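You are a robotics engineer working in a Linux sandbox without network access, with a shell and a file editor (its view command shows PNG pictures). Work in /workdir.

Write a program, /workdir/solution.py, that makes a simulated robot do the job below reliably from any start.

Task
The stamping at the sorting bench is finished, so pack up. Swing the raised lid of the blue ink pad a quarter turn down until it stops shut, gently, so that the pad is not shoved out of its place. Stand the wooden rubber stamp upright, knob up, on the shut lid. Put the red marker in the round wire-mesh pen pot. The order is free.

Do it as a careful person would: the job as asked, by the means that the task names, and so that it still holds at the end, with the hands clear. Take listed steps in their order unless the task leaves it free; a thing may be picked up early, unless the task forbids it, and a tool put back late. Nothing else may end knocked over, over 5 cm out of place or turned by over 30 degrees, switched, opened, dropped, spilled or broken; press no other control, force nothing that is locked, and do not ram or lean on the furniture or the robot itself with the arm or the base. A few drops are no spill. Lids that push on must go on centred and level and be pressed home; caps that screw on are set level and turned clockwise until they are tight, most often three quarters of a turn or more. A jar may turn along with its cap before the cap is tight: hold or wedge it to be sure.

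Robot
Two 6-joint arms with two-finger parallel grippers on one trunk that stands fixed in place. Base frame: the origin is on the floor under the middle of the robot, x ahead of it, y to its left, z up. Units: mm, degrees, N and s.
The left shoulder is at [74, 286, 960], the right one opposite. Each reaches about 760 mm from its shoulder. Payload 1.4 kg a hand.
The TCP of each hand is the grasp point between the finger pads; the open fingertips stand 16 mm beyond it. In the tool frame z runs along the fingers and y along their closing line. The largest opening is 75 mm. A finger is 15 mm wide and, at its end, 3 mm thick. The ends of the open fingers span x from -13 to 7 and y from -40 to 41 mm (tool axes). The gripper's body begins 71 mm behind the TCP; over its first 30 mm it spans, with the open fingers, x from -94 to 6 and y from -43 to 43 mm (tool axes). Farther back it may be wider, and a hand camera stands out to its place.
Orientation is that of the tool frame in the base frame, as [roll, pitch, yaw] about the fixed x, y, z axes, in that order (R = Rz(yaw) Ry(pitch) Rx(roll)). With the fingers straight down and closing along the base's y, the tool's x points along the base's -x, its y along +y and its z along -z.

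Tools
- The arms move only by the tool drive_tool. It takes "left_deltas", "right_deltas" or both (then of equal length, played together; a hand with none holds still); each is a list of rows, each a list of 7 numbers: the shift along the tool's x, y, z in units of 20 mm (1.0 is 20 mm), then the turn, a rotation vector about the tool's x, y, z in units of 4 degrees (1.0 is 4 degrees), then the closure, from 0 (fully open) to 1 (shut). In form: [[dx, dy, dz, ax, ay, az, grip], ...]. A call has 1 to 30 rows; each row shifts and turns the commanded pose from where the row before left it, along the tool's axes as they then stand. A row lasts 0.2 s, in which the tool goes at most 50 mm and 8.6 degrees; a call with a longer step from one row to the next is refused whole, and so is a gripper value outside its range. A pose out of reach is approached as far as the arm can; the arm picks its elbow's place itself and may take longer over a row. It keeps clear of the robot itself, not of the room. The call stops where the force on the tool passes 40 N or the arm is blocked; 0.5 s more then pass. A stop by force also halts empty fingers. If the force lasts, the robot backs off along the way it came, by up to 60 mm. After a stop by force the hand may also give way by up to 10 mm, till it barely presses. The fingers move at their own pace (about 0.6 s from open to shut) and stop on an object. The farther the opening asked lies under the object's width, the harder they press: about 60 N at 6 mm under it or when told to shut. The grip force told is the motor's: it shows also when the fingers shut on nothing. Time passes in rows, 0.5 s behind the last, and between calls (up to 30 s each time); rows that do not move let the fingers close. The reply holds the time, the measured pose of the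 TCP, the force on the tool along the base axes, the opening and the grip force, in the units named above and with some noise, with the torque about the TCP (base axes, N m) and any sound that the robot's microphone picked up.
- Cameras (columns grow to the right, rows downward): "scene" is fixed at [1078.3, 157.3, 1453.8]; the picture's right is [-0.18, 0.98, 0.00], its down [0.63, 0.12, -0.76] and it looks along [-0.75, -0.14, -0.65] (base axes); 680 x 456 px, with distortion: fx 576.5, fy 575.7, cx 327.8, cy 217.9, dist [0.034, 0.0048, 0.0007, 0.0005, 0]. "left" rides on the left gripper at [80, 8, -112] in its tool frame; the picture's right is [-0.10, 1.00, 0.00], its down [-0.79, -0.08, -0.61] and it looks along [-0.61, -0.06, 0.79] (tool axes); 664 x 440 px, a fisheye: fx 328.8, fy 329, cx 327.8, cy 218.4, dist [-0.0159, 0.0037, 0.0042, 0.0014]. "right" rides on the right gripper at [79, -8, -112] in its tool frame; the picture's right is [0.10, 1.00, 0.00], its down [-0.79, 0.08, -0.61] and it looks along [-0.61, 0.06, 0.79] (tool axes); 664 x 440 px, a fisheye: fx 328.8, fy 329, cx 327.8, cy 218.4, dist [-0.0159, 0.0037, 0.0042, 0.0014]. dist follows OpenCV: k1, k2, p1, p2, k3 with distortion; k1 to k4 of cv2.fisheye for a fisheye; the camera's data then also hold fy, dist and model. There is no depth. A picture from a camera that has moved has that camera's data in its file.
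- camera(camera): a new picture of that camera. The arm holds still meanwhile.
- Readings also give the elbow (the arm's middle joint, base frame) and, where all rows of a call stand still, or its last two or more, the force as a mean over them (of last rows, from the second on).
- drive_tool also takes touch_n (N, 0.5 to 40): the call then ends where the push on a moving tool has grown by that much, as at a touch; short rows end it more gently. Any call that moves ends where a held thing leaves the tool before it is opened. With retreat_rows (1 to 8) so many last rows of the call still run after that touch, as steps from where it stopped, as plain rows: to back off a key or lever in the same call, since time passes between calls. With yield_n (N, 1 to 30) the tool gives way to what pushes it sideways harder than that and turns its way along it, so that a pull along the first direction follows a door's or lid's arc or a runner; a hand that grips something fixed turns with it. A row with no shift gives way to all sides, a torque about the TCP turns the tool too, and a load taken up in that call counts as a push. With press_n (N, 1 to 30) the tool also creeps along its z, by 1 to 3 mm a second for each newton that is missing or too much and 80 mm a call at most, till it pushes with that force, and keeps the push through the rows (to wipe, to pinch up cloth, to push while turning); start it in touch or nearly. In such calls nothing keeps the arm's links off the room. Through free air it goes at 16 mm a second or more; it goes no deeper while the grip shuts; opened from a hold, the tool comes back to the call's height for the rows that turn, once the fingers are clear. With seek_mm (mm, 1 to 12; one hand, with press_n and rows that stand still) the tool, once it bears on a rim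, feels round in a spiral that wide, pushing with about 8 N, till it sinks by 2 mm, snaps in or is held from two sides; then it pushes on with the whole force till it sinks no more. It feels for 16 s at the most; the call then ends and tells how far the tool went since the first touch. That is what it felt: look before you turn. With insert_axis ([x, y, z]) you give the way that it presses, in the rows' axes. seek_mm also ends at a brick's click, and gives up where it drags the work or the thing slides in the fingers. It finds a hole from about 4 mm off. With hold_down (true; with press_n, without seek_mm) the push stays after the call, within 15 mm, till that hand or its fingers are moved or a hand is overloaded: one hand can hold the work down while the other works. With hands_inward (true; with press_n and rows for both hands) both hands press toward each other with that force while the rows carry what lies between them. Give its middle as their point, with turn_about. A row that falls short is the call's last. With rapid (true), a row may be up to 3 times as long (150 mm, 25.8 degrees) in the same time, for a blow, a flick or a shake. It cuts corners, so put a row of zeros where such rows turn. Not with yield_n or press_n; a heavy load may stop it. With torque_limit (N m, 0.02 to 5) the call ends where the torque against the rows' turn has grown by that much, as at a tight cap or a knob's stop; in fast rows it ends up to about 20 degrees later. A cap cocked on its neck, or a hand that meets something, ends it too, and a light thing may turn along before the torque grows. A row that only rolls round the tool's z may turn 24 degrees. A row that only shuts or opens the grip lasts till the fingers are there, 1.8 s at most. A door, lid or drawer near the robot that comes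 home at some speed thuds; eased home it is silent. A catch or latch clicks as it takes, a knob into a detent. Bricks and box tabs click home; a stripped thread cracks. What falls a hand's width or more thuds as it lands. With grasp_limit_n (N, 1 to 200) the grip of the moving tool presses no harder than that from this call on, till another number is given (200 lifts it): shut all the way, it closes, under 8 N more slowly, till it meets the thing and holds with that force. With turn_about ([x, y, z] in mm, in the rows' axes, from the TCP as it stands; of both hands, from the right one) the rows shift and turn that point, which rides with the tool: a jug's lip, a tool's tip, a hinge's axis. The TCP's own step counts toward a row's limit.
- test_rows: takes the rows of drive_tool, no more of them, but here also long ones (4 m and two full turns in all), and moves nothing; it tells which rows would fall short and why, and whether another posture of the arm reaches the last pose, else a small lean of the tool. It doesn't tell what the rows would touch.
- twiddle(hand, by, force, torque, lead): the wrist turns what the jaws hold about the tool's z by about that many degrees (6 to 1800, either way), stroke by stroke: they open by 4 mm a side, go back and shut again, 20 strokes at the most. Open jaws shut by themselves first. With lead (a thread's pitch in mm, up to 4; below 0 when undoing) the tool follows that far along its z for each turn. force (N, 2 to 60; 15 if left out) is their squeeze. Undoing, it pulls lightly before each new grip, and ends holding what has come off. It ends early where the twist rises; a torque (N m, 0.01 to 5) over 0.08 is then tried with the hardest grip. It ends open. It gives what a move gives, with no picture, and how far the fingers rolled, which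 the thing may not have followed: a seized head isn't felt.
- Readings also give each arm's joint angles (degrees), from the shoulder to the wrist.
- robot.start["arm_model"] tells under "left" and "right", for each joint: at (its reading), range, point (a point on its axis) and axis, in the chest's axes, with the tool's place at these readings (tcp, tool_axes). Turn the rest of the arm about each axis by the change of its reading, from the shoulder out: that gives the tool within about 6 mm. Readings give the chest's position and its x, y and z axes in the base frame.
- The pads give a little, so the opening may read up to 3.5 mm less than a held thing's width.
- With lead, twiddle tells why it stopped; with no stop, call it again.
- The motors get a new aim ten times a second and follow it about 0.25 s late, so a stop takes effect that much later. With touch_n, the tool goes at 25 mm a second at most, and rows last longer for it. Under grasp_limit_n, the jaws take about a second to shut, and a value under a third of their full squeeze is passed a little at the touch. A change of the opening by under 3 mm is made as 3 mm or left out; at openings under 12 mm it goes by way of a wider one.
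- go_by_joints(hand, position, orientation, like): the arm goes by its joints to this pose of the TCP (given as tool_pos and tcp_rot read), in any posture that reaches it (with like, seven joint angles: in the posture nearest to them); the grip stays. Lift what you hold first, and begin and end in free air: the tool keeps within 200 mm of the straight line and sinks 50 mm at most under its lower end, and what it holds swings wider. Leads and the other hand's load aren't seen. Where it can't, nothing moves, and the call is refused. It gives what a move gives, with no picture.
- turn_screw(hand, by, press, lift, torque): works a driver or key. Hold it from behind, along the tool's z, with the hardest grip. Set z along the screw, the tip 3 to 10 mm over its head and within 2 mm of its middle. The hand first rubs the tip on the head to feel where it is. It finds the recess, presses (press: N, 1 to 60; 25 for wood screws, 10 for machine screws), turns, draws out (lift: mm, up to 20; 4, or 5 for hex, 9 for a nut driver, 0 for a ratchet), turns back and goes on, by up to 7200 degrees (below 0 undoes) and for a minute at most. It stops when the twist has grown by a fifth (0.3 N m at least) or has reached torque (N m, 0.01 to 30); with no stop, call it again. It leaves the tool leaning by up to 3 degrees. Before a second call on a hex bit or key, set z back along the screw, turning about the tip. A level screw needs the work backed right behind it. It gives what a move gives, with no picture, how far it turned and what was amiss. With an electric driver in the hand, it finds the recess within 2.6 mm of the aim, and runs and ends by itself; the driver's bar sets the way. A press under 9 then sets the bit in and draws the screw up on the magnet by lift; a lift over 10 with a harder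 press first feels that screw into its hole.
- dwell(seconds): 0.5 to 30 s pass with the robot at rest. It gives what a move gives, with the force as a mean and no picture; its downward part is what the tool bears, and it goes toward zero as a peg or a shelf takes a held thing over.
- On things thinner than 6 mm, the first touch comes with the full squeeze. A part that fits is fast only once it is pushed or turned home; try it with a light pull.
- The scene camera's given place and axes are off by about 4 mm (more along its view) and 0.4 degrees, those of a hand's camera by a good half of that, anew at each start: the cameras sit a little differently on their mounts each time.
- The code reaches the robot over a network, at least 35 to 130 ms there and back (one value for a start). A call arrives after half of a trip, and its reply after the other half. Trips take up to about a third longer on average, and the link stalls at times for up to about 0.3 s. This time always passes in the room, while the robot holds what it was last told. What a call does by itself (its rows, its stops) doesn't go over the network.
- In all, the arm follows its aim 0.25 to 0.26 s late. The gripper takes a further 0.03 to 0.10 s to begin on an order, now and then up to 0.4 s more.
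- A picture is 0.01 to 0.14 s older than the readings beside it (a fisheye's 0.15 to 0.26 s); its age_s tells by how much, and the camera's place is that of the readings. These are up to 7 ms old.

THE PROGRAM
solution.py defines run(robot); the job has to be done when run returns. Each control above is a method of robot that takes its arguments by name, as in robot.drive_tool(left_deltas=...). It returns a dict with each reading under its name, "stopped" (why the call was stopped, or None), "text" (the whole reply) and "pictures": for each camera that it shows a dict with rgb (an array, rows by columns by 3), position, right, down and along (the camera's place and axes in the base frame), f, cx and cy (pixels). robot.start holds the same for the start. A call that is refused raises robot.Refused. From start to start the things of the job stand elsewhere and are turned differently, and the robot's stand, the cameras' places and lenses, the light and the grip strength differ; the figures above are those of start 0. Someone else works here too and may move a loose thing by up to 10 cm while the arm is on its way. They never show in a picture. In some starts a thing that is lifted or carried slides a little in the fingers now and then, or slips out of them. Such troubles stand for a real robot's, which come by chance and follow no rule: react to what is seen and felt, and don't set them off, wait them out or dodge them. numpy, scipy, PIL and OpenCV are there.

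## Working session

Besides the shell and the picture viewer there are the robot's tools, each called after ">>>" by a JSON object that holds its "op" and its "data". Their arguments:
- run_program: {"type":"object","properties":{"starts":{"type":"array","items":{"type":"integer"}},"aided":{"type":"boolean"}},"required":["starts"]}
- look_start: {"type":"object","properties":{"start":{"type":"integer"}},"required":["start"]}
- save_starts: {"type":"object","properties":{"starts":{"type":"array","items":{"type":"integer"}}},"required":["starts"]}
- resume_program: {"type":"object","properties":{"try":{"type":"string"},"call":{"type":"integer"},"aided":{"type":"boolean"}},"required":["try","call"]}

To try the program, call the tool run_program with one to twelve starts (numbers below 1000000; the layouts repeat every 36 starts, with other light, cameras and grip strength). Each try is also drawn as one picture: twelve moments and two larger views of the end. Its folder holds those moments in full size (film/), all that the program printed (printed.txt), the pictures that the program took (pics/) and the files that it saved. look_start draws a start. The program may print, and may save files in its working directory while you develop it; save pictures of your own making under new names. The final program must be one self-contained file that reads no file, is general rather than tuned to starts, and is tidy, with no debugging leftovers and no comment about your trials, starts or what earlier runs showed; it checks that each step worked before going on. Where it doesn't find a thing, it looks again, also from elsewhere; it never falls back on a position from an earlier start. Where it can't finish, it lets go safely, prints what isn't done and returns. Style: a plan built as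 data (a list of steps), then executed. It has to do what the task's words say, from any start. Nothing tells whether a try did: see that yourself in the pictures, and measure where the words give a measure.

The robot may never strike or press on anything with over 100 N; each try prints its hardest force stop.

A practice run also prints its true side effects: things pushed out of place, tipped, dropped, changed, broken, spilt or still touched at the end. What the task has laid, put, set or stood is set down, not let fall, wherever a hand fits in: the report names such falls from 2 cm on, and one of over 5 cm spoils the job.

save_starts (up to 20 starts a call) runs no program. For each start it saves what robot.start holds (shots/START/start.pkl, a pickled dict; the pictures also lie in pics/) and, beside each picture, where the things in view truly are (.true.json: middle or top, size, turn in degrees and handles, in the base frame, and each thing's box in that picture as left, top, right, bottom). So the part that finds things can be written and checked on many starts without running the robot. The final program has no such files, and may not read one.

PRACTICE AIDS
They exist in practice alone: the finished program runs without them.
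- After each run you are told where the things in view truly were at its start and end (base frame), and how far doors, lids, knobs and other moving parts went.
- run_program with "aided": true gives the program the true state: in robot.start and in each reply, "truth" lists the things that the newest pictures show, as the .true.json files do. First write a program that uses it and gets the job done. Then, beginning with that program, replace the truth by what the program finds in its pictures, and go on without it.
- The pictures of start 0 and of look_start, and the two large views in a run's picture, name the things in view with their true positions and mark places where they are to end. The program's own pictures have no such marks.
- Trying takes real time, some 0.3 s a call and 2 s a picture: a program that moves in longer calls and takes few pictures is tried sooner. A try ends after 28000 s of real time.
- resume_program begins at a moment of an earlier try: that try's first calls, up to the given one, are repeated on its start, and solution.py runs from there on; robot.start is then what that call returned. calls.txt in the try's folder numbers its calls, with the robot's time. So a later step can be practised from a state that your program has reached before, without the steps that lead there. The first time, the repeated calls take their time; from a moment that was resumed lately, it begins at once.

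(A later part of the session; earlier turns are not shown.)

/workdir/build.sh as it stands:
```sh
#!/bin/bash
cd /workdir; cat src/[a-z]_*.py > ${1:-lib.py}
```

>>> {"op": "run_program", "data": {"starts": [31,5,28,15,9,20], "aided": true}}

```text
start 31: the program ran to its end; ended at 121 s after 72 calls; force stops 0; side effects: none; picture: runs/120_start31/film.png
truly, at the start (base frame, mm): ink pad lid middle [569.0, -226.0, 764.0], turned to 85.0 degrees (shut 0.0, open 180.0); rubber stamp middle [371.0, -265.0, 759.0], turned 0.0 degrees; ink pad middle [537.0, -204.0, 726.0], turned -125.0 degrees; red marker middle [515.0, 55.0, 727.0], turned -90.0 degrees; pen pot middle [486.0, 292.0, 769.0], turned -129.0 degrees; marker cap middle [581.0, 55.0, 727.0], turned -90.0 degrees
truly, at the end (base frame, mm): ink pad lid middle [548.0, -213.0, 733.0], turned to -0.0 degrees (shut 0.0, open 180.0); rubber stamp middle [371.0, -265.0, 759.0], turned 0.0 degrees; ink pad middle [548.0, -213.0, 726.0], turned -128.0 degrees; red marker middle [515.0, 55.0, 727.0], turned -90.0 degrees; pen pot middle [486.0, 292.0, 769.0], turned -129.0 degrees
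truly, parts that move: ink pad lid turns from 0 (shut) to 180 (open) degrees: 85 at the start, -0 to 85 on the way, -0 at the end; large catalogue cover turns from 0 (shut) to 178 (open) degrees: -0 at the start, -0 to -0 on the way, -0 at the end
 nudge [ 0. 18.] got [ 1. 14.] -3; want [ 12. -15.] left [ 1. -6.] yaw -3

start 5: the program ran to its end; ended at 198 s after 110 calls; force stops 0; side effects: none; picture: runs/120_start5/film.png
truly, at the start (base frame, mm): ink pad lid middle [490.0, -53.0, 764.0], turned to 85.0 degrees (shut 0.0, open 180.0); rubber stamp middle [374.0, -112.0, 759.0], turned 70.0 degrees; ink pad middle [527.0, -40.0, 726.0], turned 109.0 degrees; red marker middle [515.0, 55.0, 727.0], turned -90.0 degrees; pen pot middle [574.0, 161.0, 769.0], turned 133.0 degrees; marker cap middle [581.0, 55.0, 727.0], turned -90.0 degrees
truly, at the end (base frame, mm): ink pad lid middle [543.0, -49.0, 733.0], turned to -0.0 degrees (shut 0.0, open 180.0); rubber stamp middle [374.0, -112.0, 759.0], turned 70.0 degrees; ink pad middle [543.0, -49.0, 726.0], turned 111.0 degrees; red marker middle [515.0, 55.0, 727.0], turned -90.0 degrees; pen pot middle [574.0, 161.0, 769.0], turned 133.0 degrees
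truly, parts that move: ink pad lid turns from 0 (shut) to 180 (open) degrees: 85 at the start, -0 to 85 on the way, -0 at the end
 nudge [ -0. -13.] got [  0. -11.] 2; nudge [-10.  -0.] got [-14.  -1.] 0; want [15. -5.] left [-1.  4.] yaw 2

start 28: the program ran to its end; ended at 153 s after 73 calls; force stops 0; side effects: none; picture: runs/120_start28/film.png
truly, at the start (base frame, mm): ink pad lid middle [645.0, -215.0, 764.0], turned to 86.2 degrees (shut 0.0, open 180.0); rubber stamp middle [531.0, -203.0, 759.0], turned 162.0 degrees; ink pad middle [642.0, -254.0, 726.0], turned -5.0 degrees; red marker middle [565.0, 5.0, 727.0], turned -90.0 degrees; pen pot middle [578.0, 188.0, 769.0], turned 123.0 degrees
truly, at the end (base frame, mm): ink pad lid middle [640.0, -275.0, 733.0], turned to -0.0 degrees (shut 0.0, open 180.0); rubber stamp middle [531.0, -203.0, 759.0], turned 162.0 degrees; ink pad middle [640.0, -275.0, 726.0], turned -6.0 degrees; red marker middle [565.0, 5.0, 727.0], turned -90.0 degrees; pen pot middle [578.0, 188.0, 769.0], turned 123.0 degrees
truly, parts that move: ink pad lid turns from 0 (shut) to 180 (open) degrees: 86.2 at the start, -0 to 86.2 on the way, -0 at the end; large catalogue cover turns from 0 (shut) to 178 (open) degrees: -0 at the start, -0 to -0 on the way, -0 at the end
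 nudge [  0. -22.] got [  0. -20.] -1; want [ -1. -27.] left [ 1. -6.] yaw -1

start 15: the program ran to its end; ended at 115 s after 73 calls; force stops 0; side effects: none; picture: runs/120_start15/film.png
truly, at the start (base frame, mm): ink pad lid middle [357.0, -416.0, 764.0], turned to 85.0 degrees (shut 0.0, open 180.0); rubber stamp middle [264.0, -460.0, 759.0], turned 74.0 degrees; ink pad middle [353.0, -377.0, 726.0], turned -173.0 degrees; red marker middle [438.0, -290.0, 727.0], turned -135.0 degrees; pen pot middle [499.0, -8.0, 769.0], turned -156.0 degrees; marker cap middle [485.0, -337.0, 727.0], turned -135.0 degrees; oblong clear tub middle [559.0, -501.0, 754.0], turned -137.0 degrees; oblong transfer offcut middle [370.0, -691.0, 725.0], its own corners [[377.0, -663.0, 724.0], [342.0, -701.0, 724.0], [362.0, -720.0, 724.0], [398.0, -682.0, 724.0]], 100% lying open; cut-out transfer middle [398.0, -696.0, 725.0], its own corners [[396.0, -659.0, 724.0], [362.0, -695.0, 726.0], [412.0, -718.0, 724.0], [420.0, -709.0, 724.0]], 100% lying open; large black button middle [621.0, -433.0, 730.0], turned -112.0 degrees; pointed transfer offcut middle [372.0, -740.0, 724.0], its own corners [[368.0, -723.0, 724.0], [368.0, -723.0, 724.0], [371.0, -756.0, 724.0], [388.0, -744.0, 724.0]], 100% lying open
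truly, at the end (base frame, mm): ink pad lid middle [367.0, -374.0, 733.0], turned to -0.0 degrees (shut 0.0, open 180.0); rubber stamp middle [264.0, -460.0, 759.0], turned 74.0 degrees; ink pad middle [367.0, -374.0, 726.0], turned -171.0 degrees; red marker middle [438.0, -290.0, 727.0], turned -135.0 degrees; pen pot middle [499.0, -8.0, 769.0], turned -156.0 degrees; oblong transfer offcut middle [370.0, -691.0, 725.0], its own corners [[377.0, -663.0, 724.0], [342.0, -701.0, 724.0], [362.0, -720.0, 724.0], [398.0, -682.0, 724.0]], 100% lying open; cut-out transfer middle [398.0, -696.0, 725.0], its own corners [[396.0, -659.0, 724.0], [362.0, -695.0, 726.0], [412.0, -718.0, 724.0], [420.0, -709.0, 724.0]], 100% lying open; pointed transfer offcut middle [372.0, -740.0, 724.0], its own corners [[368.0, -723.0, 724.0], [368.0, -723.0, 724.0], [371.0, -756.0, 724.0], [388.0, -744.0, 724.0]], 100% lying open; marker cap middle [485.0, -337.0, 727.0], turned -135.0 degrees; oblong clear tub middle [559.0, -501.0, 754.0], turned -137.0 degrees; blank grey slip middle [212.0, -838.0, 731.0], its own corners [[223.0, -811.0, 730.0], [186.0, -852.0, 730.0], [201.0, -866.0, 730.0], [239.0, -825.0, 729.0]], 100% lying open
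truly, parts that move: ink pad lid turns from 0 (shut) to 180 (open) degrees: 85 at the start, -0 to 85 on the way, -0 at the end
 nudge [-10.  -0.] got [-14.  -1.] 2; want [10.  7.] left [-4.  4.] yaw 2

start 9: the program ran to its end; ended at 187 s after 112 calls; force stops 0; side effects: none; picture: runs/120_start9/film.png
truly, at the start (base frame, mm): ink pad lid middle [495.0, -55.0, 764.0], turned to 85.0 degrees (shut 0.0, open 180.0); rubber stamp middle [314.0, -197.0, 759.0], turned -63.0 degrees; ink pad middle [496.0, -94.0, 726.0], turned 2.0 degrees; red marker middle [465.0, 105.0, 727.0], turned -90.0 degrees; pen pot middle [389.0, 275.0, 769.0], turned 102.0 degrees; marker cap middle [532.0, 105.0, 727.0], turned -90.0 degrees
truly, at the end (base frame, mm): ink pad lid middle [475.0, -77.0, 733.0], turned to -0.0 degrees (shut 0.0, open 180.0); rubber stamp middle [314.0, -197.0, 759.0], turned -63.0 degrees; ink pad middle [475.0, -77.0, 726.0], turned 4.0 degrees; red marker middle [465.0, 105.0, 727.0], turned -90.0 degrees; pen pot middle [389.0, 275.0, 769.0], turned 102.0 degrees
truly, parts that move: ink pad lid turns from 0 (shut) to 180 (open) degrees: 85 at the start, -0 to 85 on the way, -0 at the end; large catalogue cover turns from 0 (shut) to 178 (open) degrees: -0 at the start, -0 to -0 on the way, -0 at the end
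 nudge [-0. 21.] got [-1. 19.] 4; nudge [-16.   0.] got [-19.   1.] -2; want [-18.  16.] left [ 3. -1.] yaw 2

start 20: the program ran to its end; ended at 60 s after 22 calls; force stops 0; side effects: none; picture: runs/120_start20/film.png
truly, at the start (base frame, mm): ink pad lid middle [297.0, -400.0, 764.0], turned to 85.0 degrees (shut 0.0, open 180.0); rubber stamp middle [166.0, -522.0, 759.0], turned 46.0 degrees; ink pad middle [277.0, -433.0, 726.0], turned -32.0 degrees; red marker middle [403.0, -325.0, 727.0], turned -135.0 degrees; pen pot middle [453.0, -42.0, 769.0], turned -102.0 degrees; marker cap middle [450.0, -372.0, 727.0], turned -135.0 degrees; oblong clear tub middle [523.0, -536.0, 754.0], turned -137.0 degrees
truly, at the end (base frame, mm): ink pad lid middle [308.0, -433.0, 723.0], turned to 180.0 degrees (shut 0.0, open 180.0); rubber stamp middle [166.0, -522.0, 759.0], turned 46.0 degrees; ink pad middle [271.0, -496.0, 726.0], turned -30.0 degrees; red marker middle [403.0, -325.0, 727.0], turned -135.0 degrees; pen pot middle [453.0, -42.0, 769.0], turned -102.0 degrees; oblong transfer offcut middle [335.0, -727.0, 725.0], its own corners [[342.0, -698.0, 724.0], [307.0, -736.0, 724.0], [327.0, -755.0, 724.0], [363.0, -717.0, 724.0]], 100% lying open; marker cap middle [450.0, -372.0, 727.0], turned -135.0 degrees; cut-out transfer middle [363.0, -731.0, 725.0], its own corners [[361.0, -695.0, 724.0], [327.0, -730.0, 726.0], [376.0, -753.0, 724.0], [385.0, -744.0, 724.0]], 100% lying open; oblong clear tub middle [523.0, -536.0, 754.0], turned -137.0 degrees; pointed transfer offcut middle [337.0, -776.0, 724.0], its own corners [[333.0, -758.0, 724.0], [333.0, -758.0, 724.0], [335.0, -792.0, 724.0], [352.0, -779.0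, 724.0]], 100% lying open
truly, parts that move: ink pad lid turns from 0 (shut) to 180 (open) degrees: 85 at the start, 85 to 180 on the way, 180 at the end
#18 t43 setback: the ink pad is not where it was
 want [12. -6.] left [18. 57.] yaw 2
```

```bash
cd /workdir; ./build.sh solution.py; awk 'length>120' solution.py; python -c "import solution"; wc -l solution.py; python -m pyflakes solution.py 2>/dev/null | head; cp solution.py v/solution_121.py; rm -rf src_v13; cp -r src src_v13
```

```text
1842 solution.py
```

>>> {"op": "run_program", "data": {"starts": [172,173,174,175,176,177,178,179,180,193,194,195]}}

```text
start 172: the program ran to its end; ended at 449 s after 213 calls; force stops 0; side effects: none; picture: runs/121_start172/film.png
truly, at the start (base frame, mm): ink pad lid middle [645.0, -215.0, 764.0], turned to 86.2 degrees (shut 0.0, open 180.0); rubber stamp middle [531.0, -203.0, 759.0], turned 162.0 degrees; ink pad middle [642.0, -254.0, 726.0], turned -5.0 degrees; red marker middle [565.0, 5.0, 727.0], turned -90.0 degrees; pen pot middle [578.0, 188.0, 769.0], turned 123.0 degrees
truly, at the end (base frame, mm): ink pad lid middle [624.0, -352.0, 733.0], turned to -0.0 degrees (shut 0.0, open 180.0); rubber stamp middle [625.0, -354.0, 775.0], turned 139.0 degrees; ink pad middle [624.0, -352.0, 726.0], turned -10.0 degrees; red marker middle [575.0, 190.0, 814.0], turned -72.0 degrees; pen pot middle [578.0, 188.0, 769.0], turned 123.0 degrees
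truly, parts that move: ink pad lid turns from 0 (shut) to 180 (open) degrees: 86.2 at the start, 0 to 180 on the way, -0 at the end; large catalogue cover turns from 0 (shut) to 178 (open) degrees: -0 at the start, -0 to -0 on the way, -0 at the end
setback: the ink pad is not where it was
setback: the lid is not seen to be shut
All done.

start 173: the program ran to its end; ended at 285 s after 151 calls; force stops 0; side effects: none; picture: runs/121_start173/film.png
truly, at the start (base frame, mm): ink pad lid middle [448.0, -245.0, 764.0], turned to 85.0 degrees (shut 0.0, open 180.0); rubber stamp middle [352.0, -193.0, 759.0], turned -131.0 degrees; ink pad middle [483.0, -227.0, 726.0], turned 117.0 degrees; red marker middle [515.0, 55.0, 727.0], turned -90.0 degrees; pen pot middle [517.0, 140.0, 769.0], turned -131.0 degrees; marker cap middle [581.0, 55.0, 727.0], turned -90.0 degrees
truly, at the end (base frame, mm): ink pad lid middle [490.0, -319.0, 733.0], turned to -0.0 degrees (shut 0.0, open 180.0); rubber stamp middle [495.0, -315.0, 775.0], turned 116.0 degrees; ink pad middle [490.0, -319.0, 726.0], turned 117.0 degrees; red marker middle [513.0, 151.0, 814.0], turned -66.0 degrees; pen pot middle [517.0, 140.0, 769.0], turned -131.0 degrees
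truly, parts that move: ink pad lid turns from 0 (shut) to 180 (open) degrees: 85 at the start, -0 to 85 on the way, -0 at the end; large catalogue cover turns from 0 (shut) to 178 (open) degrees: -0 at the start, -0 to -0 on the way, -0 at the end
All done.

start 174: the program ran to its end; ended at 290 s after 155 calls; force stops 0; side effects: none; picture: runs/121_start174/film.png
truly, at the start (base frame, mm): ink pad lid middle [588.0, -59.0, 764.0], turned to 85.0 degrees (shut 0.0, open 180.0); rubber stamp middle [349.0, -77.0, 759.0], turned -38.0 degrees; ink pad middle [571.0, -94.0, 726.0], turned -26.0 degrees; red marker middle [515.0, 55.0, 727.0], turned -90.0 degrees; pen pot middle [421.0, 152.0, 769.0], turned -63.0 degrees; marker cap middle [581.0, 55.0, 727.0], turned -90.0 degrees
truly, at the end (base frame, mm): ink pad lid middle [571.0, -94.0, 733.0], turned to -0.0 degrees (shut 0.0, open 180.0); rubber stamp middle [575.0, -90.0, 775.0], turned -39.0 degrees; ink pad middle [571.0, -94.0, 726.0], turned -26.0 degrees; red marker middle [430.0, 135.0, 803.0], turned -89.0 degrees; pen pot middle [421.0, 152.0, 769.0], turned -63.0 degrees
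truly, parts that move: ink pad lid turns from 0 (shut) to 180 (open) degrees: 85 at the start, -0 to 85 on the way, -0 at the end
All done.

start 175: the program ran to its end; ended at 345 s after 195 calls; force stops 0; side effects: none; picture: runs/121_start175/film.png
truly, at the start (base frame, mm): ink pad lid middle [569.0, -226.0, 764.0], turned to 85.0 degrees (shut 0.0, open 180.0); rubber stamp middle [371.0, -265.0, 759.0], turned 0.0 degrees; ink pad middle [537.0, -204.0, 726.0], turned -125.0 degrees; red marker middle [515.0, 55.0, 727.0], turned -90.0 degrees; pen pot middle [486.0, 292.0, 769.0], turned -129.0 degrees; marker cap middle [581.0, 55.0, 727.0], turned -90.0 degrees
truly, at the end (base frame, mm): ink pad lid middle [538.0, -204.0, 733.0], turned to -0.0 degrees (shut 0.0, open 180.0); rubber stamp middle [539.0, -205.0, 775.0], turned 70.0 degrees; ink pad middle [538.0, -204.0, 726.0], turned -125.0 degrees; red marker middle [497.0, 307.0, 803.0], turned 33.0 degrees; pen pot middle [486.0, 292.0, 769.0], turned -129.0 degrees; marker cap middle [472.0, 281.0, 746.0], turned 33.0 degrees
truly, parts that move: ink pad lid turns from 0 (shut) to 180 (open) degrees: 85 at the start, -0 to 85 on the way, -0 at the end; large catalogue cover turns from 0 (shut) to 178 (open) degrees: -0 at the start, -0 to -0 on the way, -0 at the end
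setback: the left arm stopped short: the red marker slipped out
setback: the marker is not in the pot
All done.

start 176: the program ran to its end; ended at 452 s after 211 calls; force stops 0; side effects: none; picture: runs/121_start176/film.png
truly, at the start (base frame, mm): ink pad lid middle [563.0, -52.0, 764.0], turned to 85.0 degrees (shut 0.0, open 180.0); rubber stamp middle [329.0, -319.0, 759.0], turned 82.0 degrees; ink pad middle [570.0, -90.0, 726.0], turned 10.0 degrees; red marker middle [515.0, 55.0, 727.0], turned -90.0 degrees; pen pot middle [494.0, 213.0, 769.0], turned 12.0 degrees; marker cap middle [581.0, 55.0, 727.0], turned -90.0 degrees
truly, at the end (base frame, mm): ink pad lid middle [523.0, -118.0, 733.0], turned to -0.0 degrees (shut 0.0, open 180.0); rubber stamp middle [524.0, -120.0, 775.0], turned 5.0 degrees; ink pad middle [523.0, -118.0, 726.0], turned 4.0 degrees; red marker middle [496.0, 231.0, 803.0], turned -91.0 degrees; pen pot middle [494.0, 213.0, 769.0], turned 12.0 degrees
truly, parts that move: ink pad lid turns from 0 (shut) to 180 (open) degrees: 85 at the start, -0 to 180 on the way, -0 at the end
setback: the ink pad is not where it was
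setback: the lid is not seen to be shut
All done.

start 177: the program ran to its end; ended at 287 s after 153 calls; force stops 0; side effects: none; picture: runs/121_start177/film.png
truly, at the start (base frame, mm): ink pad lid middle [430.0, -164.0, 764.0], turned to 85.0 degrees (shut 0.0, open 180.0); rubber stamp middle [419.0, -333.0, 759.0], turned 10.0 degrees; ink pad middle [445.0, -128.0, 726.0], turned 157.0 degrees; red marker middle [515.0, 5.0, 727.0], turned -90.0 degrees; pen pot middle [502.0, 137.0, 769.0], turned 18.0 degrees; marker cap middle [581.0, 5.0, 727.0], turned -90.0 degrees
truly, at the end (base frame, mm): ink pad lid middle [446.0, -127.0, 733.0], turned to -0.0 degrees (shut 0.0, open 180.0); rubber stamp middle [446.0, -124.0, 775.0], turned 7.0 degrees; ink pad middle [446.0, -127.0, 726.0], turned 157.0 degrees; red marker middle [487.0, 131.0, 814.0], turned -127.0 degrees; pen pot middle [502.0, 137.0, 769.0], turned 18.0 degrees
truly, parts that move: ink pad lid turns from 0 (shut) to 180 (open) degrees: 85 at the start, -0 to 85 on the way, -0 at the end
All done.

start 178: the program ran to its end; ended at 296 s after 154 calls; force stops 0; side effects: none; picture: runs/121_start178/film.png
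truly, at the start (base frame, mm): ink pad lid middle [416.0, -77.0, 764.0], turned to 85.0 degrees (shut 0.0, open 180.0); rubber stamp middle [453.0, -222.0, 759.0], turned 15.0 degrees; ink pad middle [423.0, -39.0, 726.0], turned 170.0 degrees; red marker middle [465.0, 105.0, 727.0], turned -90.0 degrees; pen pot middle [299.0, 128.0, 769.0], turned -152.0 degrees; marker cap middle [531.0, 105.0, 727.0], turned -90.0 degrees
truly, at the end (base frame, mm): ink pad lid middle [423.0, -39.0, 733.0], turned to -0.0 degrees (shut 0.0, open 180.0); rubber stamp middle [425.0, -43.0, 775.0], turned -11.0 degrees; ink pad middle [423.0, -39.0, 726.0], turned 170.0 degrees; red marker middle [298.0, 110.0, 802.0], turned -60.0 degrees; pen pot middle [299.0, 128.0, 769.0], turned -152.0 degrees
truly, parts that move: ink pad lid turns from 0 (shut) to 180 (open) degrees: 85 at the start, -0 to 85 on the way, -0 at the end; large catalogue cover turns from 0 (shut) to 178 (open) degrees: -0 at the start, -0 to -0 on the way, -0 at the end
All done.

start 179: the program ran to its end; ended at 271 s after 156 calls; force stops 0; side effects: none; picture: runs/121_start179/film.png
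truly, at the start (base frame, mm): ink pad lid middle [520.0, 8.0, 764.0], turned to 85.0 degrees (shut 0.0, open 180.0); rubber stamp middle [443.0, -224.0, 759.0], turned 66.0 degrees; ink pad middle [513.0, -30.0, 726.0], turned -11.0 degrees; red marker middle [465.0, 105.0, 727.0], turned -90.0 degrees; pen pot middle [478.0, 209.0, 769.0], turned 136.0 degrees; marker cap middle [532.0, 105.0, 727.0], turned -90.0 degrees
truly, at the end (base frame, mm): ink pad lid middle [513.0, -31.0, 733.0], turned to -0.0 degrees (shut 0.0, open 180.0); rubber stamp middle [513.0, -30.0, 775.0], turned 168.0 degrees; ink pad middle [513.0, -31.0, 726.0], turned -11.0 degrees; red marker middle [482.0, 206.0, 814.0], turned -52.0 degrees; pen pot middle [478.0, 209.0, 769.0], turned 136.0 degrees
truly, parts that move: ink pad lid turns from 0 (shut) to 180 (open) degrees: 85 at the start, -0 to 85 on the way, -0 at the end; large catalogue cover turns from 0 (shut) to 178 (open) degrees: -0 at the start, -0 to -0 on the way, -0 at the end
All done.

start 180: the program ran to its end; ended at 285 s after 162 calls; force stops 0; side effects: none; picture: runs/121_start180/film.png
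truly, at the start (base frame, mm): ink pad lid middle [424.0, -157.0, 764.0], turned to 85.0 degrees (shut 0.0, open 180.0); rubber stamp middle [567.0, -231.0, 759.0], turned 124.0 degrees; ink pad middle [463.0, -162.0, 726.0], turned 83.0 degrees; red marker middle [565.0, 55.0, 727.0], turned -90.0 degrees; pen pot middle [427.0, 309.0, 769.0], turned -148.0 degrees
truly, at the end (base frame, mm): ink pad lid middle [536.0, -98.0, 733.0], turned to -0.0 degrees (shut 0.0, open 180.0); rubber stamp middle [540.0, -96.0, 775.0], turned 82.0 degrees; ink pad middle [536.0, -98.0, 726.0], turned 81.0 degrees; red marker middle [418.0, 325.0, 803.0], turned 73.0 degrees; pen pot middle [427.0, 309.0, 769.0], turned -148.0 degrees; marker cap middle [441.0, 297.0, 746.0], turned 73.0 degrees
truly, parts that move: ink pad lid turns from 0 (shut) to 180 (open) degrees: 85 at the start, -0 to 85 on the way, -0 at the end; large catalogue cover turns from 0 (shut) to 178 (open) degrees: -0 at the start, -0 to -0 on the way, -0 at the end
All done.

start 193: the program ran to its end; ended at 280 s after 146 calls; force stops 0; side effects: none; picture: runs/121_start193/film.png
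truly, at the start (base frame, mm): ink pad lid middle [202.0, -490.0, 764.0], turned to 85.0 degrees (shut 0.0, open 180.0); rubber stamp middle [139.0, -519.0, 759.0], turned -116.0 degrees; ink pad middle [223.0, -457.0, 726.0], turned 147.0 degrees; red marker middle [403.0, -325.0, 727.0], turned -135.0 degrees; pen pot middle [467.0, -70.0, 769.0], turned 7.0 degrees; marker cap middle [450.0, -372.0, 727.0], turned -135.0 degrees; oblong clear tub middle [523.0, -536.0, 754.0], turned -137.0 degrees; oblong transfer offcut middle [334.0, -727.0, 725.0], its own corners [[342.0, -698.0, 724.0], [307.0, -736.0, 724.0], [327.0, -755.0, 724.0], [362.0, -717.0, 724.0]], 100% lying open
truly, at the end (base frame, mm): ink pad lid middle [223.0, -457.0, 733.0], turned to -0.0 degrees (shut 0.0, open 180.0); rubber stamp middle [226.0, -458.0, 775.0], turned -32.0 degrees; ink pad middle [223.0, -457.0, 726.0], turned 147.0 degrees; red marker middle [455.0, -55.0, 803.0], turned 81.0 degrees; pen pot middle [467.0, -70.0, 769.0], turned 7.0 degrees; oblong transfer offcut middle [334.0, -727.0, 725.0], its own corners [[342.0, -698.0, 724.0], [307.0, -736.0, 724.0], [327.0, -755.0, 724.0], [362.0, -717.0, 724.0]], 100% lying open; cut-out transfer middle [363.0, -731.0, 725.0], its own corners [[361.0, -695.0, 724.0], [327.0, -730.0, 726.0], [376.0, -753.0, 724.0], [385.0, -744.0, 724.0]], 100% lying open; oblong clear tub middle [523.0, -536.0, 754.0], turned -137.0 degrees; pointed transfer offcut middle [336.0, -776.0, 724.0], its own corners [[333.0, -758.0, 724.0], [333.0, -758.0, 724.0], [335.0, -792.0, 724.0], [352.0, -779.0, 724.0]], 100% lying open
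truly, parts that move: ink pad lid turns from 0 (shut) to 180 (open) degrees: 85 at the start, -0 to 85 on the way, -0 at the end; large catalogue cover turns from 0 (shut) to 178 (open) degrees: -0 at the start, -0 to -0 on the way, -0 at the end
All done.

start 194: the program ran to its end; ended at 276 s after 151 calls; force stops 0; side effects: none; picture: runs/121_start194/film.png
truly, at the start (base frame, mm): ink pad lid middle [537.0, -284.0, 764.0], turned to 85.0 degrees (shut 0.0, open 180.0); rubber stamp middle [377.0, -172.0, 759.0], turned 3.0 degrees; ink pad middle [538.0, -245.0, 726.0], turned 179.0 degrees; red marker middle [515.0, 55.0, 727.0], turned -90.0 degrees; pen pot middle [356.0, 122.0, 769.0], turned -130.0 degrees; marker cap middle [581.0, 55.0, 727.0], turned -90.0 degrees
truly, at the end (base frame, mm): ink pad lid middle [538.0, -245.0, 733.0], turned to -0.0 degrees (shut 0.0, open 180.0); rubber stamp middle [540.0, -249.0, 775.0], turned 13.0 degrees; ink pad middle [538.0, -245.0, 726.0], turned 179.0 degrees; red marker middle [360.0, 139.0, 802.0], turned -84.0 degrees; pen pot middle [356.0, 122.0, 769.0], turned -130.0 degrees
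truly, parts that move: ink pad lid turns from 0 (shut) to 180 (open) degrees: 85 at the start, -0 to 85 on the way, -0 at the end; large catalogue cover turns from 0 (shut) to 178 (open) degrees: -0 at the start, -0 to -0 on the way, -0 at the end
All done.

start 195: the program ran to its end; ended at 258 s after 147 calls; force stops 0; side effects: none; picture: runs/121_start195/film.png
truly, at the start (base frame, mm): ink pad lid middle [357.0, -416.0, 764.0], turned to 85.0 degrees (shut 0.0, open 180.0); rubber stamp middle [264.0, -460.0, 759.0], turned 74.0 degrees; ink pad middle [353.0, -377.0, 726.0], turned -173.0 degrees; red marker middle [438.0, -290.0, 727.0], turned -135.0 degrees; pen pot middle [499.0, -8.0, 769.0], turned -156.0 degrees; marker cap middle [485.0, -337.0, 727.0], turned -135.0 degrees; oblong clear tub middle [559.0, -501.0, 754.0], turned -137.0 degrees; oblong transfer offcut middle [370.0, -691.0, 725.0], its own corners [[377.0, -663.0, 724.0], [342.0, -701.0, 724.0], [362.0, -720.0, 724.0], [398.0, -682.0, 724.0]], 100% lying open; cut-out transfer middle [398.0, -696.0, 725.0], its own corners [[396.0, -659.0, 724.0], [362.0, -695.0, 726.0], [412.0, -718.0, 724.0], [420.0, -709.0, 724.0]], 100% lying open; pointed transfer offcut middle [372.0, -740.0, 724.0], its own corners [[368.0, -723.0, 724.0], [368.0, -723.0, 724.0], [371.0, -756.0, 724.0], [388.0, -744.0, 724.0]], 100% lying open
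truly, at the end (base frame, mm): ink pad lid middle [353.0, -377.0, 733.0], turned to -0.0 degrees (shut 0.0, open 180.0); rubber stamp middle [352.0, -374.0, 775.0], turned 8.0 degrees; ink pad middle [353.0, -377.0, 726.0], turned -173.0 degrees; red marker middle [484.0, 1.0, 802.0], turned 129.0 degrees; pen pot middle [499.0, -8.0, 769.0], turned -156.0 degrees; oblong transfer offcut middle [370.0, -691.0, 725.0], its own corners [[377.0, -663.0, 724.0], [342.0, -701.0, 724.0], [362.0, -720.0, 724.0], [398.0, -682.0, 724.0]], 100% lying open; cut-out transfer middle [398.0, -696.0, 725.0], its own corners [[396.0, -659.0, 724.0], [362.0, -695.0, 726.0], [412.0, -718.0, 724.0], [420.0, -709.0, 724.0]], 100% lying open; pointed transfer offcut middle [372.0, -740.0, 724.0], its own corners [[368.0, -723.0, 724.0], [368.0, -723.0, 724.0], [371.0, -756.0, 724.0], [388.0, -744.0, 724.0]], 100% lying open; oblong clear tub middle [559.0, -501.0, 754.0], turned -137.0 degrees; blank grey slip middle [212.0, -838.0, 731.0], its own corners [[223.0, -811.0, 730.0], [186.0, -852.0, 730.0], [201.0, -866.0, 730.0], [239.0, -825.0, 729.0]], 100% lying open
truly, parts that move: ink pad lid turns from 0 (shut) to 180 (open) degrees: 85 at the start, -0 to 85 on the way, -0 at the end
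All done.
```

View /workdir/runs/121_start175/film.png

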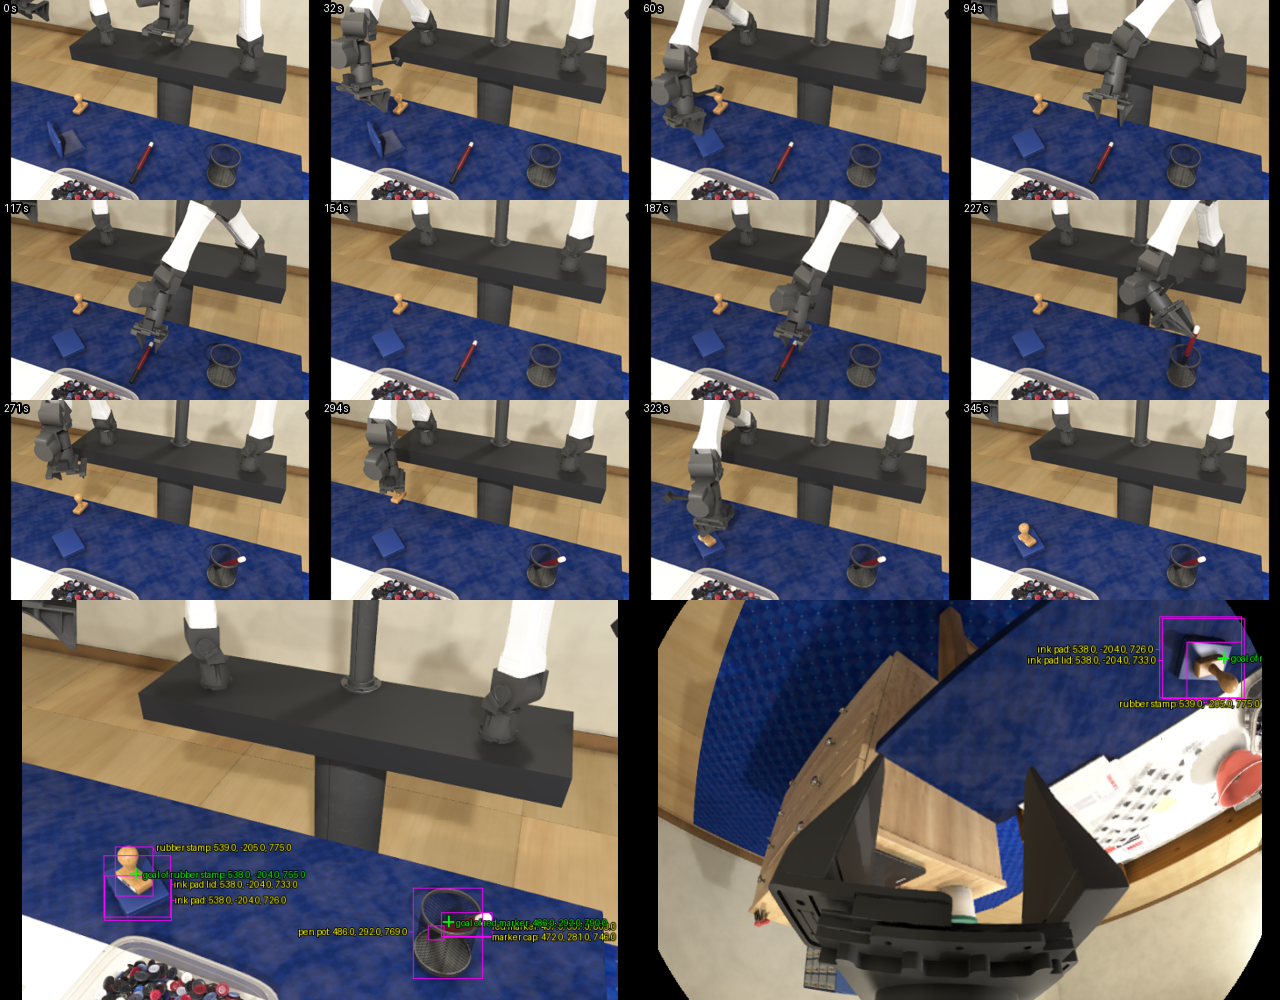

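View /workdir/runs/121_start172/film.png

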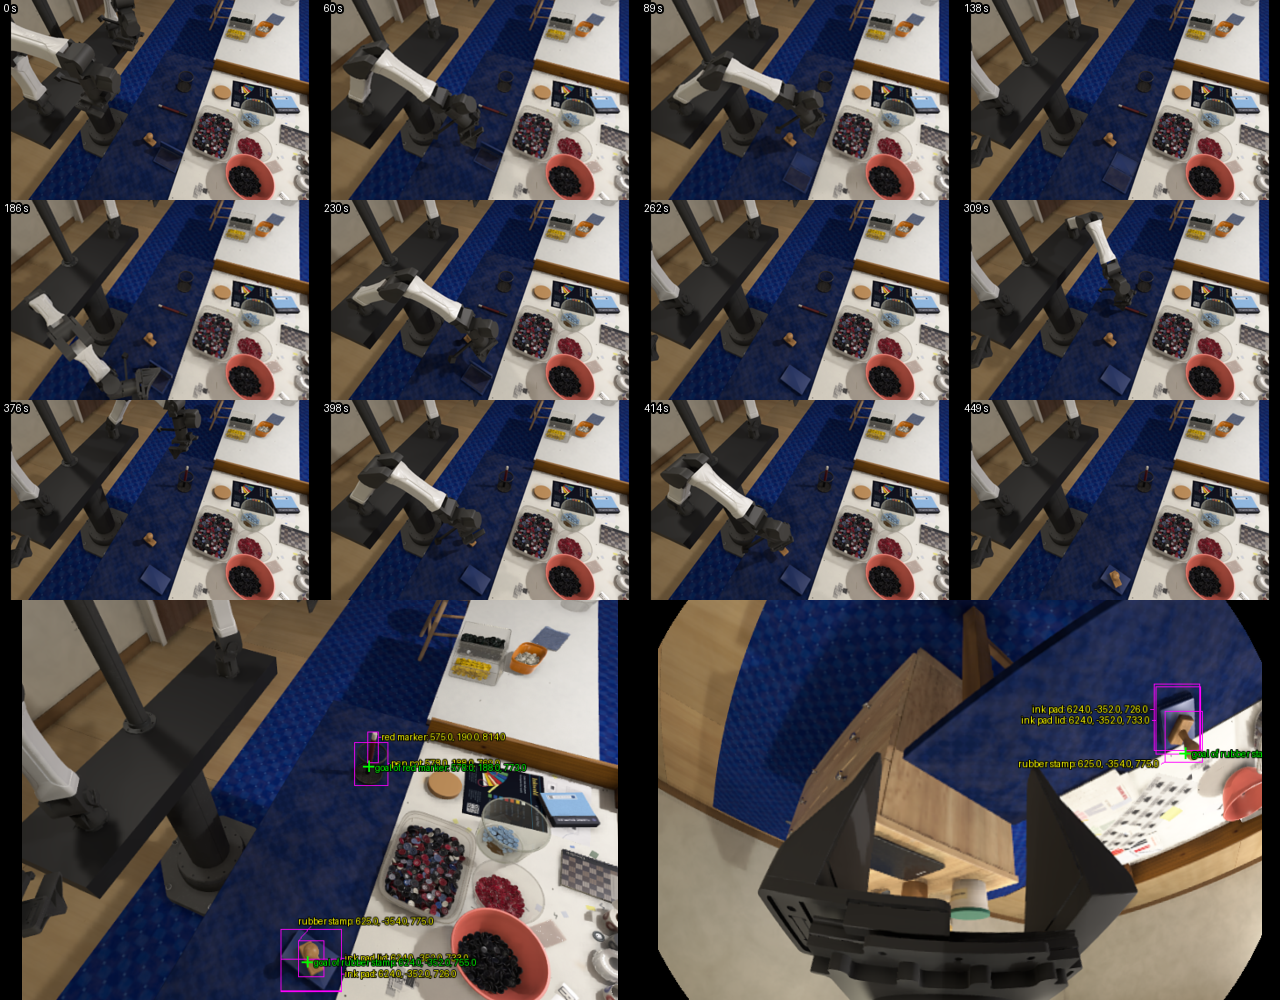

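>>> {"op": "run_program", "data": {"starts": [196,197,198,199,200,201,202,203,204,205,206,207]}}

```text
start 196: the program ran to its end; ended at 280 s after 150 calls; force stops 0; side effects: none; picture: runs/122_start196/film.png
truly, at the start (base frame, mm): ink pad lid middle [546.0, -148.0, 764.0], turned to 85.0 degrees (shut 0.0, open 180.0); rubber stamp middle [427.0, -262.0, 759.0], turned 146.0 degrees; ink pad middle [572.0, -119.0, 726.0], turned 138.0 degrees; red marker middle [565.0, 55.0, 727.0], turned -90.0 degrees; pen pot middle [448.0, 184.0, 769.0], turned -180.0 degrees
truly, at the end (base frame, mm): ink pad lid middle [572.0, -119.0, 733.0], turned to -0.0 degrees (shut 0.0, open 180.0); rubber stamp middle [572.0, -117.0, 775.0], turned 122.0 degrees; ink pad middle [572.0, -119.0, 726.0], turned 138.0 degrees; red marker middle [447.0, 201.0, 802.0], turned -147.0 degrees; pen pot middle [448.0, 184.0, 769.0], turned -180.0 degrees
truly, parts that move: ink pad lid turns from 0 (shut) to 180 (open) degrees: 85 at the start, -0 to 85 on the way, -0 at the end
All done.

start 197: the program ran to its end; ended at 285 s after 152 calls; force stops 0; side effects: none; picture: runs/122_start197/film.png
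truly, at the start (base frame, mm): ink pad lid middle [438.0, -139.0, 764.0], turned to 85.0 degrees (shut 0.0, open 180.0); rubber stamp middle [366.0, -25.0, 759.0], turned 109.0 degrees; ink pad middle [475.0, -128.0, 726.0], turned 107.0 degrees; red marker middle [515.0, 105.0, 727.0], turned -90.0 degrees; pen pot middle [559.0, 280.0, 769.0], turned -1.0 degrees; marker cap middle [582.0, 105.0, 727.0], turned -90.0 degrees
truly, at the end (base frame, mm): ink pad lid middle [476.0, -128.0, 733.0], turned to -0.0 degrees (shut 0.0, open 180.0); rubber stamp middle [472.0, -127.0, 775.0], turned 109.0 degrees; ink pad middle [476.0, -128.0, 726.0], turned 107.0 degrees; red marker middle [539.0, 264.0, 810.0], turned 61.0 degrees; pen pot middle [559.0, 280.0, 769.0], turned -1.0 degrees
truly, parts that move: ink pad lid turns from 0 (shut) to 180 (open) degrees: 85 at the start, -0 to 85 on the way, -0 at the end
All done.

start 198: the program ran to its end; ended at 290 s after 158 calls; force stops 0; side effects: none; picture: runs/122_start198/film.png
truly, at the start (base frame, mm): ink pad lid middle [468.0, -172.0, 764.0], turned to 85.0 degrees (shut 0.0, open 180.0); rubber stamp middle [332.0, -325.0, 759.0], turned -75.0 degrees; ink pad middle [429.0, -174.0, 726.0], turned -87.0 degrees; red marker middle [465.0, 5.0, 727.0], turned -90.0 degrees; pen pot middle [350.0, 139.0, 769.0], turned -155.0 degrees; marker cap middle [531.0, 5.0, 727.0], turned -90.0 degrees
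truly, at the end (base frame, mm): ink pad lid middle [429.0, -174.0, 733.0], turned to -0.0 degrees (shut 0.0, open 180.0); rubber stamp middle [429.0, -170.0, 775.0], turned -94.0 degrees; ink pad middle [429.0, -174.0, 726.0], turned -87.0 degrees; red marker middle [338.0, 125.0, 803.0], turned -89.0 degrees; pen pot middle [350.0, 139.0, 769.0], turned -155.0 degrees
truly, parts that move: ink pad lid turns from 0 (shut) to 180 (open) degrees: 85 at the start, -0 to 85 on the way, -0 at the end
All done.

start 199: the program ran to its end; ended at 285 s after 155 calls; force stops 0; side effects: none; picture: runs/122_start199/film.png
truly, at the start (base frame, mm): ink pad lid middle [500.0, -94.0, 764.0], turned to 85.0 degrees (shut 0.0, open 180.0); rubber stamp middle [351.0, -317.0, 759.0], turned 153.0 degrees; ink pad middle [500.0, -133.0, 726.0], turned 0.0 degrees; red marker middle [515.0, 55.0, 727.0], turned -90.0 degrees; pen pot middle [347.0, 146.0, 769.0], turned 17.0 degrees; marker cap middle [581.0, 55.0, 727.0], turned -90.0 degrees
truly, at the end (base frame, mm): ink pad lid middle [499.0, -134.0, 733.0], turned to -0.0 degrees (shut 0.0, open 180.0); rubber stamp middle [498.0, -132.0, 775.0], turned 165.0 degrees; ink pad middle [499.0, -134.0, 726.0], turned 0.0 degrees; red marker middle [412.0, 173.0, 814.0], turned -107.0 degrees; pen pot middle [400.0, 175.0, 769.0], turned 15.0 degrees
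truly, parts that move: ink pad lid turns from 0 (shut) to 180 (open) degrees: 85 at the start, -0 to 85 on the way, -0 at the end
All done.

start 200: the program ran to its end; ended at 288 s after 157 calls; force stops 0; side effects: none; picture: runs/122_start200/film.png
truly, at the start (base frame, mm): ink pad lid middle [297.0, -400.0, 764.0], turned to 85.0 degrees (shut 0.0, open 180.0); rubber stamp middle [165.0, -522.0, 759.0], turned 46.0 degrees; ink pad middle [276.0, -433.0, 726.0], turned -32.0 degrees; red marker middle [403.0, -325.0, 727.0], turned -135.0 degrees; pen pot middle [453.0, -42.0, 769.0], turned -102.0 degrees; marker cap middle [450.0, -372.0, 727.0], turned -135.0 degrees; oblong clear tub middle [523.0, -536.0, 754.0], turned -137.0 degrees
truly, at the end (base frame, mm): ink pad lid middle [276.0, -433.0, 733.0], turned to -0.0 degrees (shut 0.0, open 180.0); rubber stamp middle [285.0, -421.0, 775.0], turned -31.0 degrees; ink pad middle [276.0, -433.0, 726.0], turned -32.0 degrees; red marker middle [437.0, -34.0, 803.0], turned 60.0 degrees; pen pot middle [453.0, -42.0, 769.0], turned -102.0 degrees; oblong transfer offcut middle [334.0, -727.0, 725.0], its own corners [[342.0, -698.0, 724.0], [307.0, -736.0, 724.0], [327.0, -755.0, 724.0], [362.0, -717.0, 724.0]], 100% lying open; cut-out transfer middle [363.0, -731.0, 725.0], its own corners [[361.0, -695.0, 724.0], [327.0, -730.0, 726.0], [376.0, -753.0, 724.0], [385.0, -744.0, 724.0]], 100% lying open; oblong clear tub middle [523.0, -536.0, 754.0], turned -137.0 degrees; pointed transfer offcut middle [336.0, -776.0, 724.0], its own corners [[333.0, -758.0, 724.0], [333.0, -758.0, 724.0], [335.0, -792.0, 724.0], [352.0, -779.0, 724.0]], 100% lying open
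truly, parts that move: ink pad lid turns from 0 (shut) to 180 (open) degrees: 85 at the start, -0 to 85 on the way, -0 at the end; large catalogue cover turns from 0 (shut) to 178 (open) degrees: -0 at the start, -0 to -0 on the way, -0 at the end
All done.

start 201: the program ran to its end; ended at 289 s after 156 calls; force stops 0; side effects: none; picture: runs/122_start201/film.png
truly, at the start (base frame, mm): ink pad lid middle [560.0, -74.0, 764.0], turned to 85.0 degrees (shut 0.0, open 180.0); rubber stamp middle [536.0, -239.0, 759.0], turned -96.0 degrees; ink pad middle [584.0, -43.0, 726.0], turned 142.0 degrees; red marker middle [565.0, 55.0, 727.0], turned -90.0 degrees; pen pot middle [476.0, 330.0, 769.0], turned -85.0 degrees
truly, at the end (base frame, mm): ink pad lid middle [584.0, -43.0, 733.0], turned to -0.0 degrees (shut 0.0, open 180.0); rubber stamp middle [587.0, -36.0, 775.0], turned -65.0 degrees; ink pad middle [584.0, -43.0, 726.0], turned 142.0 degrees; red marker middle [471.0, 356.0, 811.0], turned 67.0 degrees; pen pot middle [476.0, 330.0, 769.0], turned -85.0 degrees; marker cap middle [477.0, 336.0, 748.0], turned 67.0 degrees
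truly, parts that move: ink pad lid turns from 0 (shut) to 180 (open) degrees: 85 at the start, -0 to 85 on the way, -0 at the end; large catalogue cover turns from 0 (shut) to 178 (open) degrees: -0 at the start, -0 to -0 on the way, -0 at the end
All done.

start 202: the program ran to its end; ended at 285 s after 148 calls; force stops 0; side effects: none; picture: runs/122_start202/film.png
truly, at the start (base frame, mm): ink pad lid middle [560.0, -45.0, 764.0], turned to 85.0 degrees (shut 0.0, open 180.0); rubber stamp middle [377.0, -84.0, 759.0], turned 128.0 degrees; ink pad middle [537.0, -14.0, 726.0], turned -143.0 degrees; red marker middle [515.0, 105.0, 727.0], turned -90.0 degrees; pen pot middle [496.0, 242.0, 769.0], turned 57.0 degrees; marker cap middle [582.0, 105.0, 727.0], turned -90.0 degrees
truly, at the end (base frame, mm): ink pad lid middle [537.0, -14.0, 733.0], turned to -0.0 degrees (shut 0.0, open 180.0); rubber stamp middle [539.0, -8.0, 775.0], turned 52.0 degrees; ink pad middle [537.0, -14.0, 726.0], turned -143.0 degrees; red marker middle [539.0, 330.0, 812.0], turned -78.0 degrees; pen pot middle [559.0, 312.0, 769.0], turned 55.0 degrees
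truly, parts that move: ink pad lid turns from 0 (shut) to 180 (open) degrees: 85 at the start, -0 to 85 on the way, -0 at the end
All done.

start 203: the program ran to its end; ended at 287 s after 161 calls; force stops 0; side effects: none; picture: runs/122_start203/film.png
truly, at the start (base frame, mm): ink pad lid middle [567.0, -233.0, 764.0], turned to 85.0 degrees (shut 0.0, open 180.0); rubber stamp middle [388.0, -290.0, 759.0], turned 69.0 degrees; ink pad middle [528.0, -233.0, 726.0], turned -90.0 degrees; red marker middle [565.0, 5.0, 727.0], turned -90.0 degrees; pen pot middle [422.0, 99.0, 769.0], turned 52.0 degrees
truly, at the end (base frame, mm): ink pad lid middle [529.0, -233.0, 733.0], turned to -0.0 degrees (shut 0.0, open 180.0); rubber stamp middle [533.0, -235.0, 775.0], turned 90.0 degrees; ink pad middle [529.0, -233.0, 726.0], turned -90.0 degrees; red marker middle [427.0, 125.0, 811.0], turned -87.0 degrees; pen pot middle [422.0, 99.0, 769.0], turned 52.0 degrees
truly, parts that move: ink pad lid turns from 0 (shut) to 180 (open) degrees: 85 at the start, -0 to 85 on the way, -0 at the end; large catalogue cover turns from 0 (shut) to 178 (open) degrees: -0 at the start, -0 to -0 on the way, -0 at the end
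All done.

start 204: the program ran to its end; ended at 275 s after 146 calls; force stops 0; side effects: none; picture: runs/122_start204/film.png
truly, at the start (base frame, mm): ink pad lid middle [565.0, -71.0, 764.0], turned to 85.0 degrees (shut 0.0, open 180.0); rubber stamp middle [440.0, -207.0, 759.0], turned -170.0 degrees; ink pad middle [562.0, -110.0, 726.0], turned -5.0 degrees; red marker middle [615.0, 55.0, 727.0], turned -90.0 degrees; pen pot middle [470.0, 274.0, 769.0], turned -116.0 degrees
truly, at the end (base frame, mm): ink pad lid middle [562.0, -110.0, 733.0], turned to -0.0 degrees (shut 0.0, open 180.0); rubber stamp middle [559.0, -111.0, 775.0], turned -168.0 degrees; ink pad middle [562.0, -110.0, 726.0], turned -5.0 degrees; red marker middle [450.0, 258.0, 810.0], turned 114.0 degrees; pen pot middle [470.0, 274.0, 769.0], turned -116.0 degrees; marker cap middle [467.0, 277.0, 748.0], turned 114.0 degrees
truly, parts that move: ink pad lid turns from 0 (shut) to 180 (open) degrees: 85 at the start, -0 to 85 on the way, -0 at the end
All done.

start 205: the program ran to its end; ended at 272 s after 145 calls; force stops 0; side effects: none; picture: runs/122_start205/film.png
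truly, at the start (base frame, mm): ink pad lid middle [552.0, -213.0, 764.0], turned to 85.0 degrees (shut 0.0, open 180.0); rubber stamp middle [306.0, -258.0, 759.0], turned -93.0 degrees; ink pad middle [530.0, -181.0, 726.0], turned -145.0 degrees; red marker middle [465.0, 105.0, 727.0], turned -90.0 degrees; pen pot middle [490.0, 282.0, 769.0], turned 84.0 degrees; marker cap middle [532.0, 105.0, 727.0], turned -90.0 degrees
truly, at the end (base frame, mm): ink pad lid middle [530.0, -181.0, 733.0], turned to -0.0 degrees (shut 0.0, open 180.0); rubber stamp middle [528.0, -179.0, 775.0], turned -147.0 degrees; ink pad middle [530.0, -181.0, 726.0], turned -145.0 degrees; red marker middle [480.0, 267.0, 802.0], turned 80.0 degrees; pen pot middle [490.0, 282.0, 769.0], turned 84.0 degrees; marker cap middle [502.0, 297.0, 746.0], turned 80.0 degrees
truly, parts that move: ink pad lid turns from 0 (shut) to 180 (open) degrees: 85 at the start, -0 to 85 on the way, -0 at the end; large catalogue cover turns from 0 (shut) to 178 (open) degrees: -0 at the start, -0 to -0 on the way, -0 at the end
All done.

start 206: the program ran to its end; ended at 276 s after 159 calls; force stops 0; side effects: none; picture: runs/122_start206/film.png
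truly, at the start (base frame, mm): ink pad lid middle [483.0, -85.0, 764.0], turned to 85.0 degrees (shut 0.0, open 180.0); rubber stamp middle [341.0, -180.0, 759.0], turned -147.0 degrees; ink pad middle [477.0, -46.0, 726.0], turned -171.0 degrees; red marker middle [515.0, 55.0, 727.0], turned -90.0 degrees; pen pot middle [343.0, 68.0, 769.0], turned -8.0 degrees; marker cap middle [581.0, 55.0, 727.0], turned -90.0 degrees
truly, at the end (base frame, mm): ink pad lid middle [477.0, -46.0, 733.0], turned to -0.0 degrees (shut 0.0, open 180.0); rubber stamp middle [479.0, -48.0, 775.0], turned -171.0 degrees; ink pad middle [477.0, -46.0, 726.0], turned -171.0 degrees; red marker middle [331.0, 55.0, 803.0], turned -60.0 degrees; pen pot middle [343.0, 68.0, 769.0], turned -8.0 degrees
truly, parts that move: ink pad lid turns from 0 (shut) to 180 (open) degrees: 85 at the start, -0 to 85 on the way, -0 at the end
All done.

start 207: the program ran to its end; ended at 290 s after 157 calls; force stops 0; side effects: none; picture: runs/122_start207/film.png
truly, at the start (base frame, mm): ink pad lid middle [511.0, -76.0, 764.0], turned to 85.0 degrees (shut 0.0, open 180.0); rubber stamp middle [348.0, -175.0, 759.0], turned -170.0 degrees; ink pad middle [540.0, -102.0, 726.0], turned 48.0 degrees; red marker middle [515.0, 5.0, 727.0], turned -90.0 degrees; pen pot middle [464.0, 115.0, 769.0], turned -61.0 degrees; marker cap middle [581.0, 5.0, 727.0], turned -90.0 degrees
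truly, at the end (base frame, mm): ink pad lid middle [540.0, -102.0, 733.0], turned to -0.0 degrees (shut 0.0, open 180.0); rubber stamp middle [545.0, -104.0, 775.0], turned -117.0 degrees; ink pad middle [540.0, -102.0, 726.0], turned 48.0 degrees; red marker middle [475.0, 140.0, 812.0], turned -51.0 degrees; pen pot middle [464.0, 115.0, 769.0], turned -61.0 degrees
truly, parts that move: ink pad lid turns from 0 (shut) to 180 (open) degrees: 85 at the start, -0 to 85 on the way, -0 at the end
All done.
```

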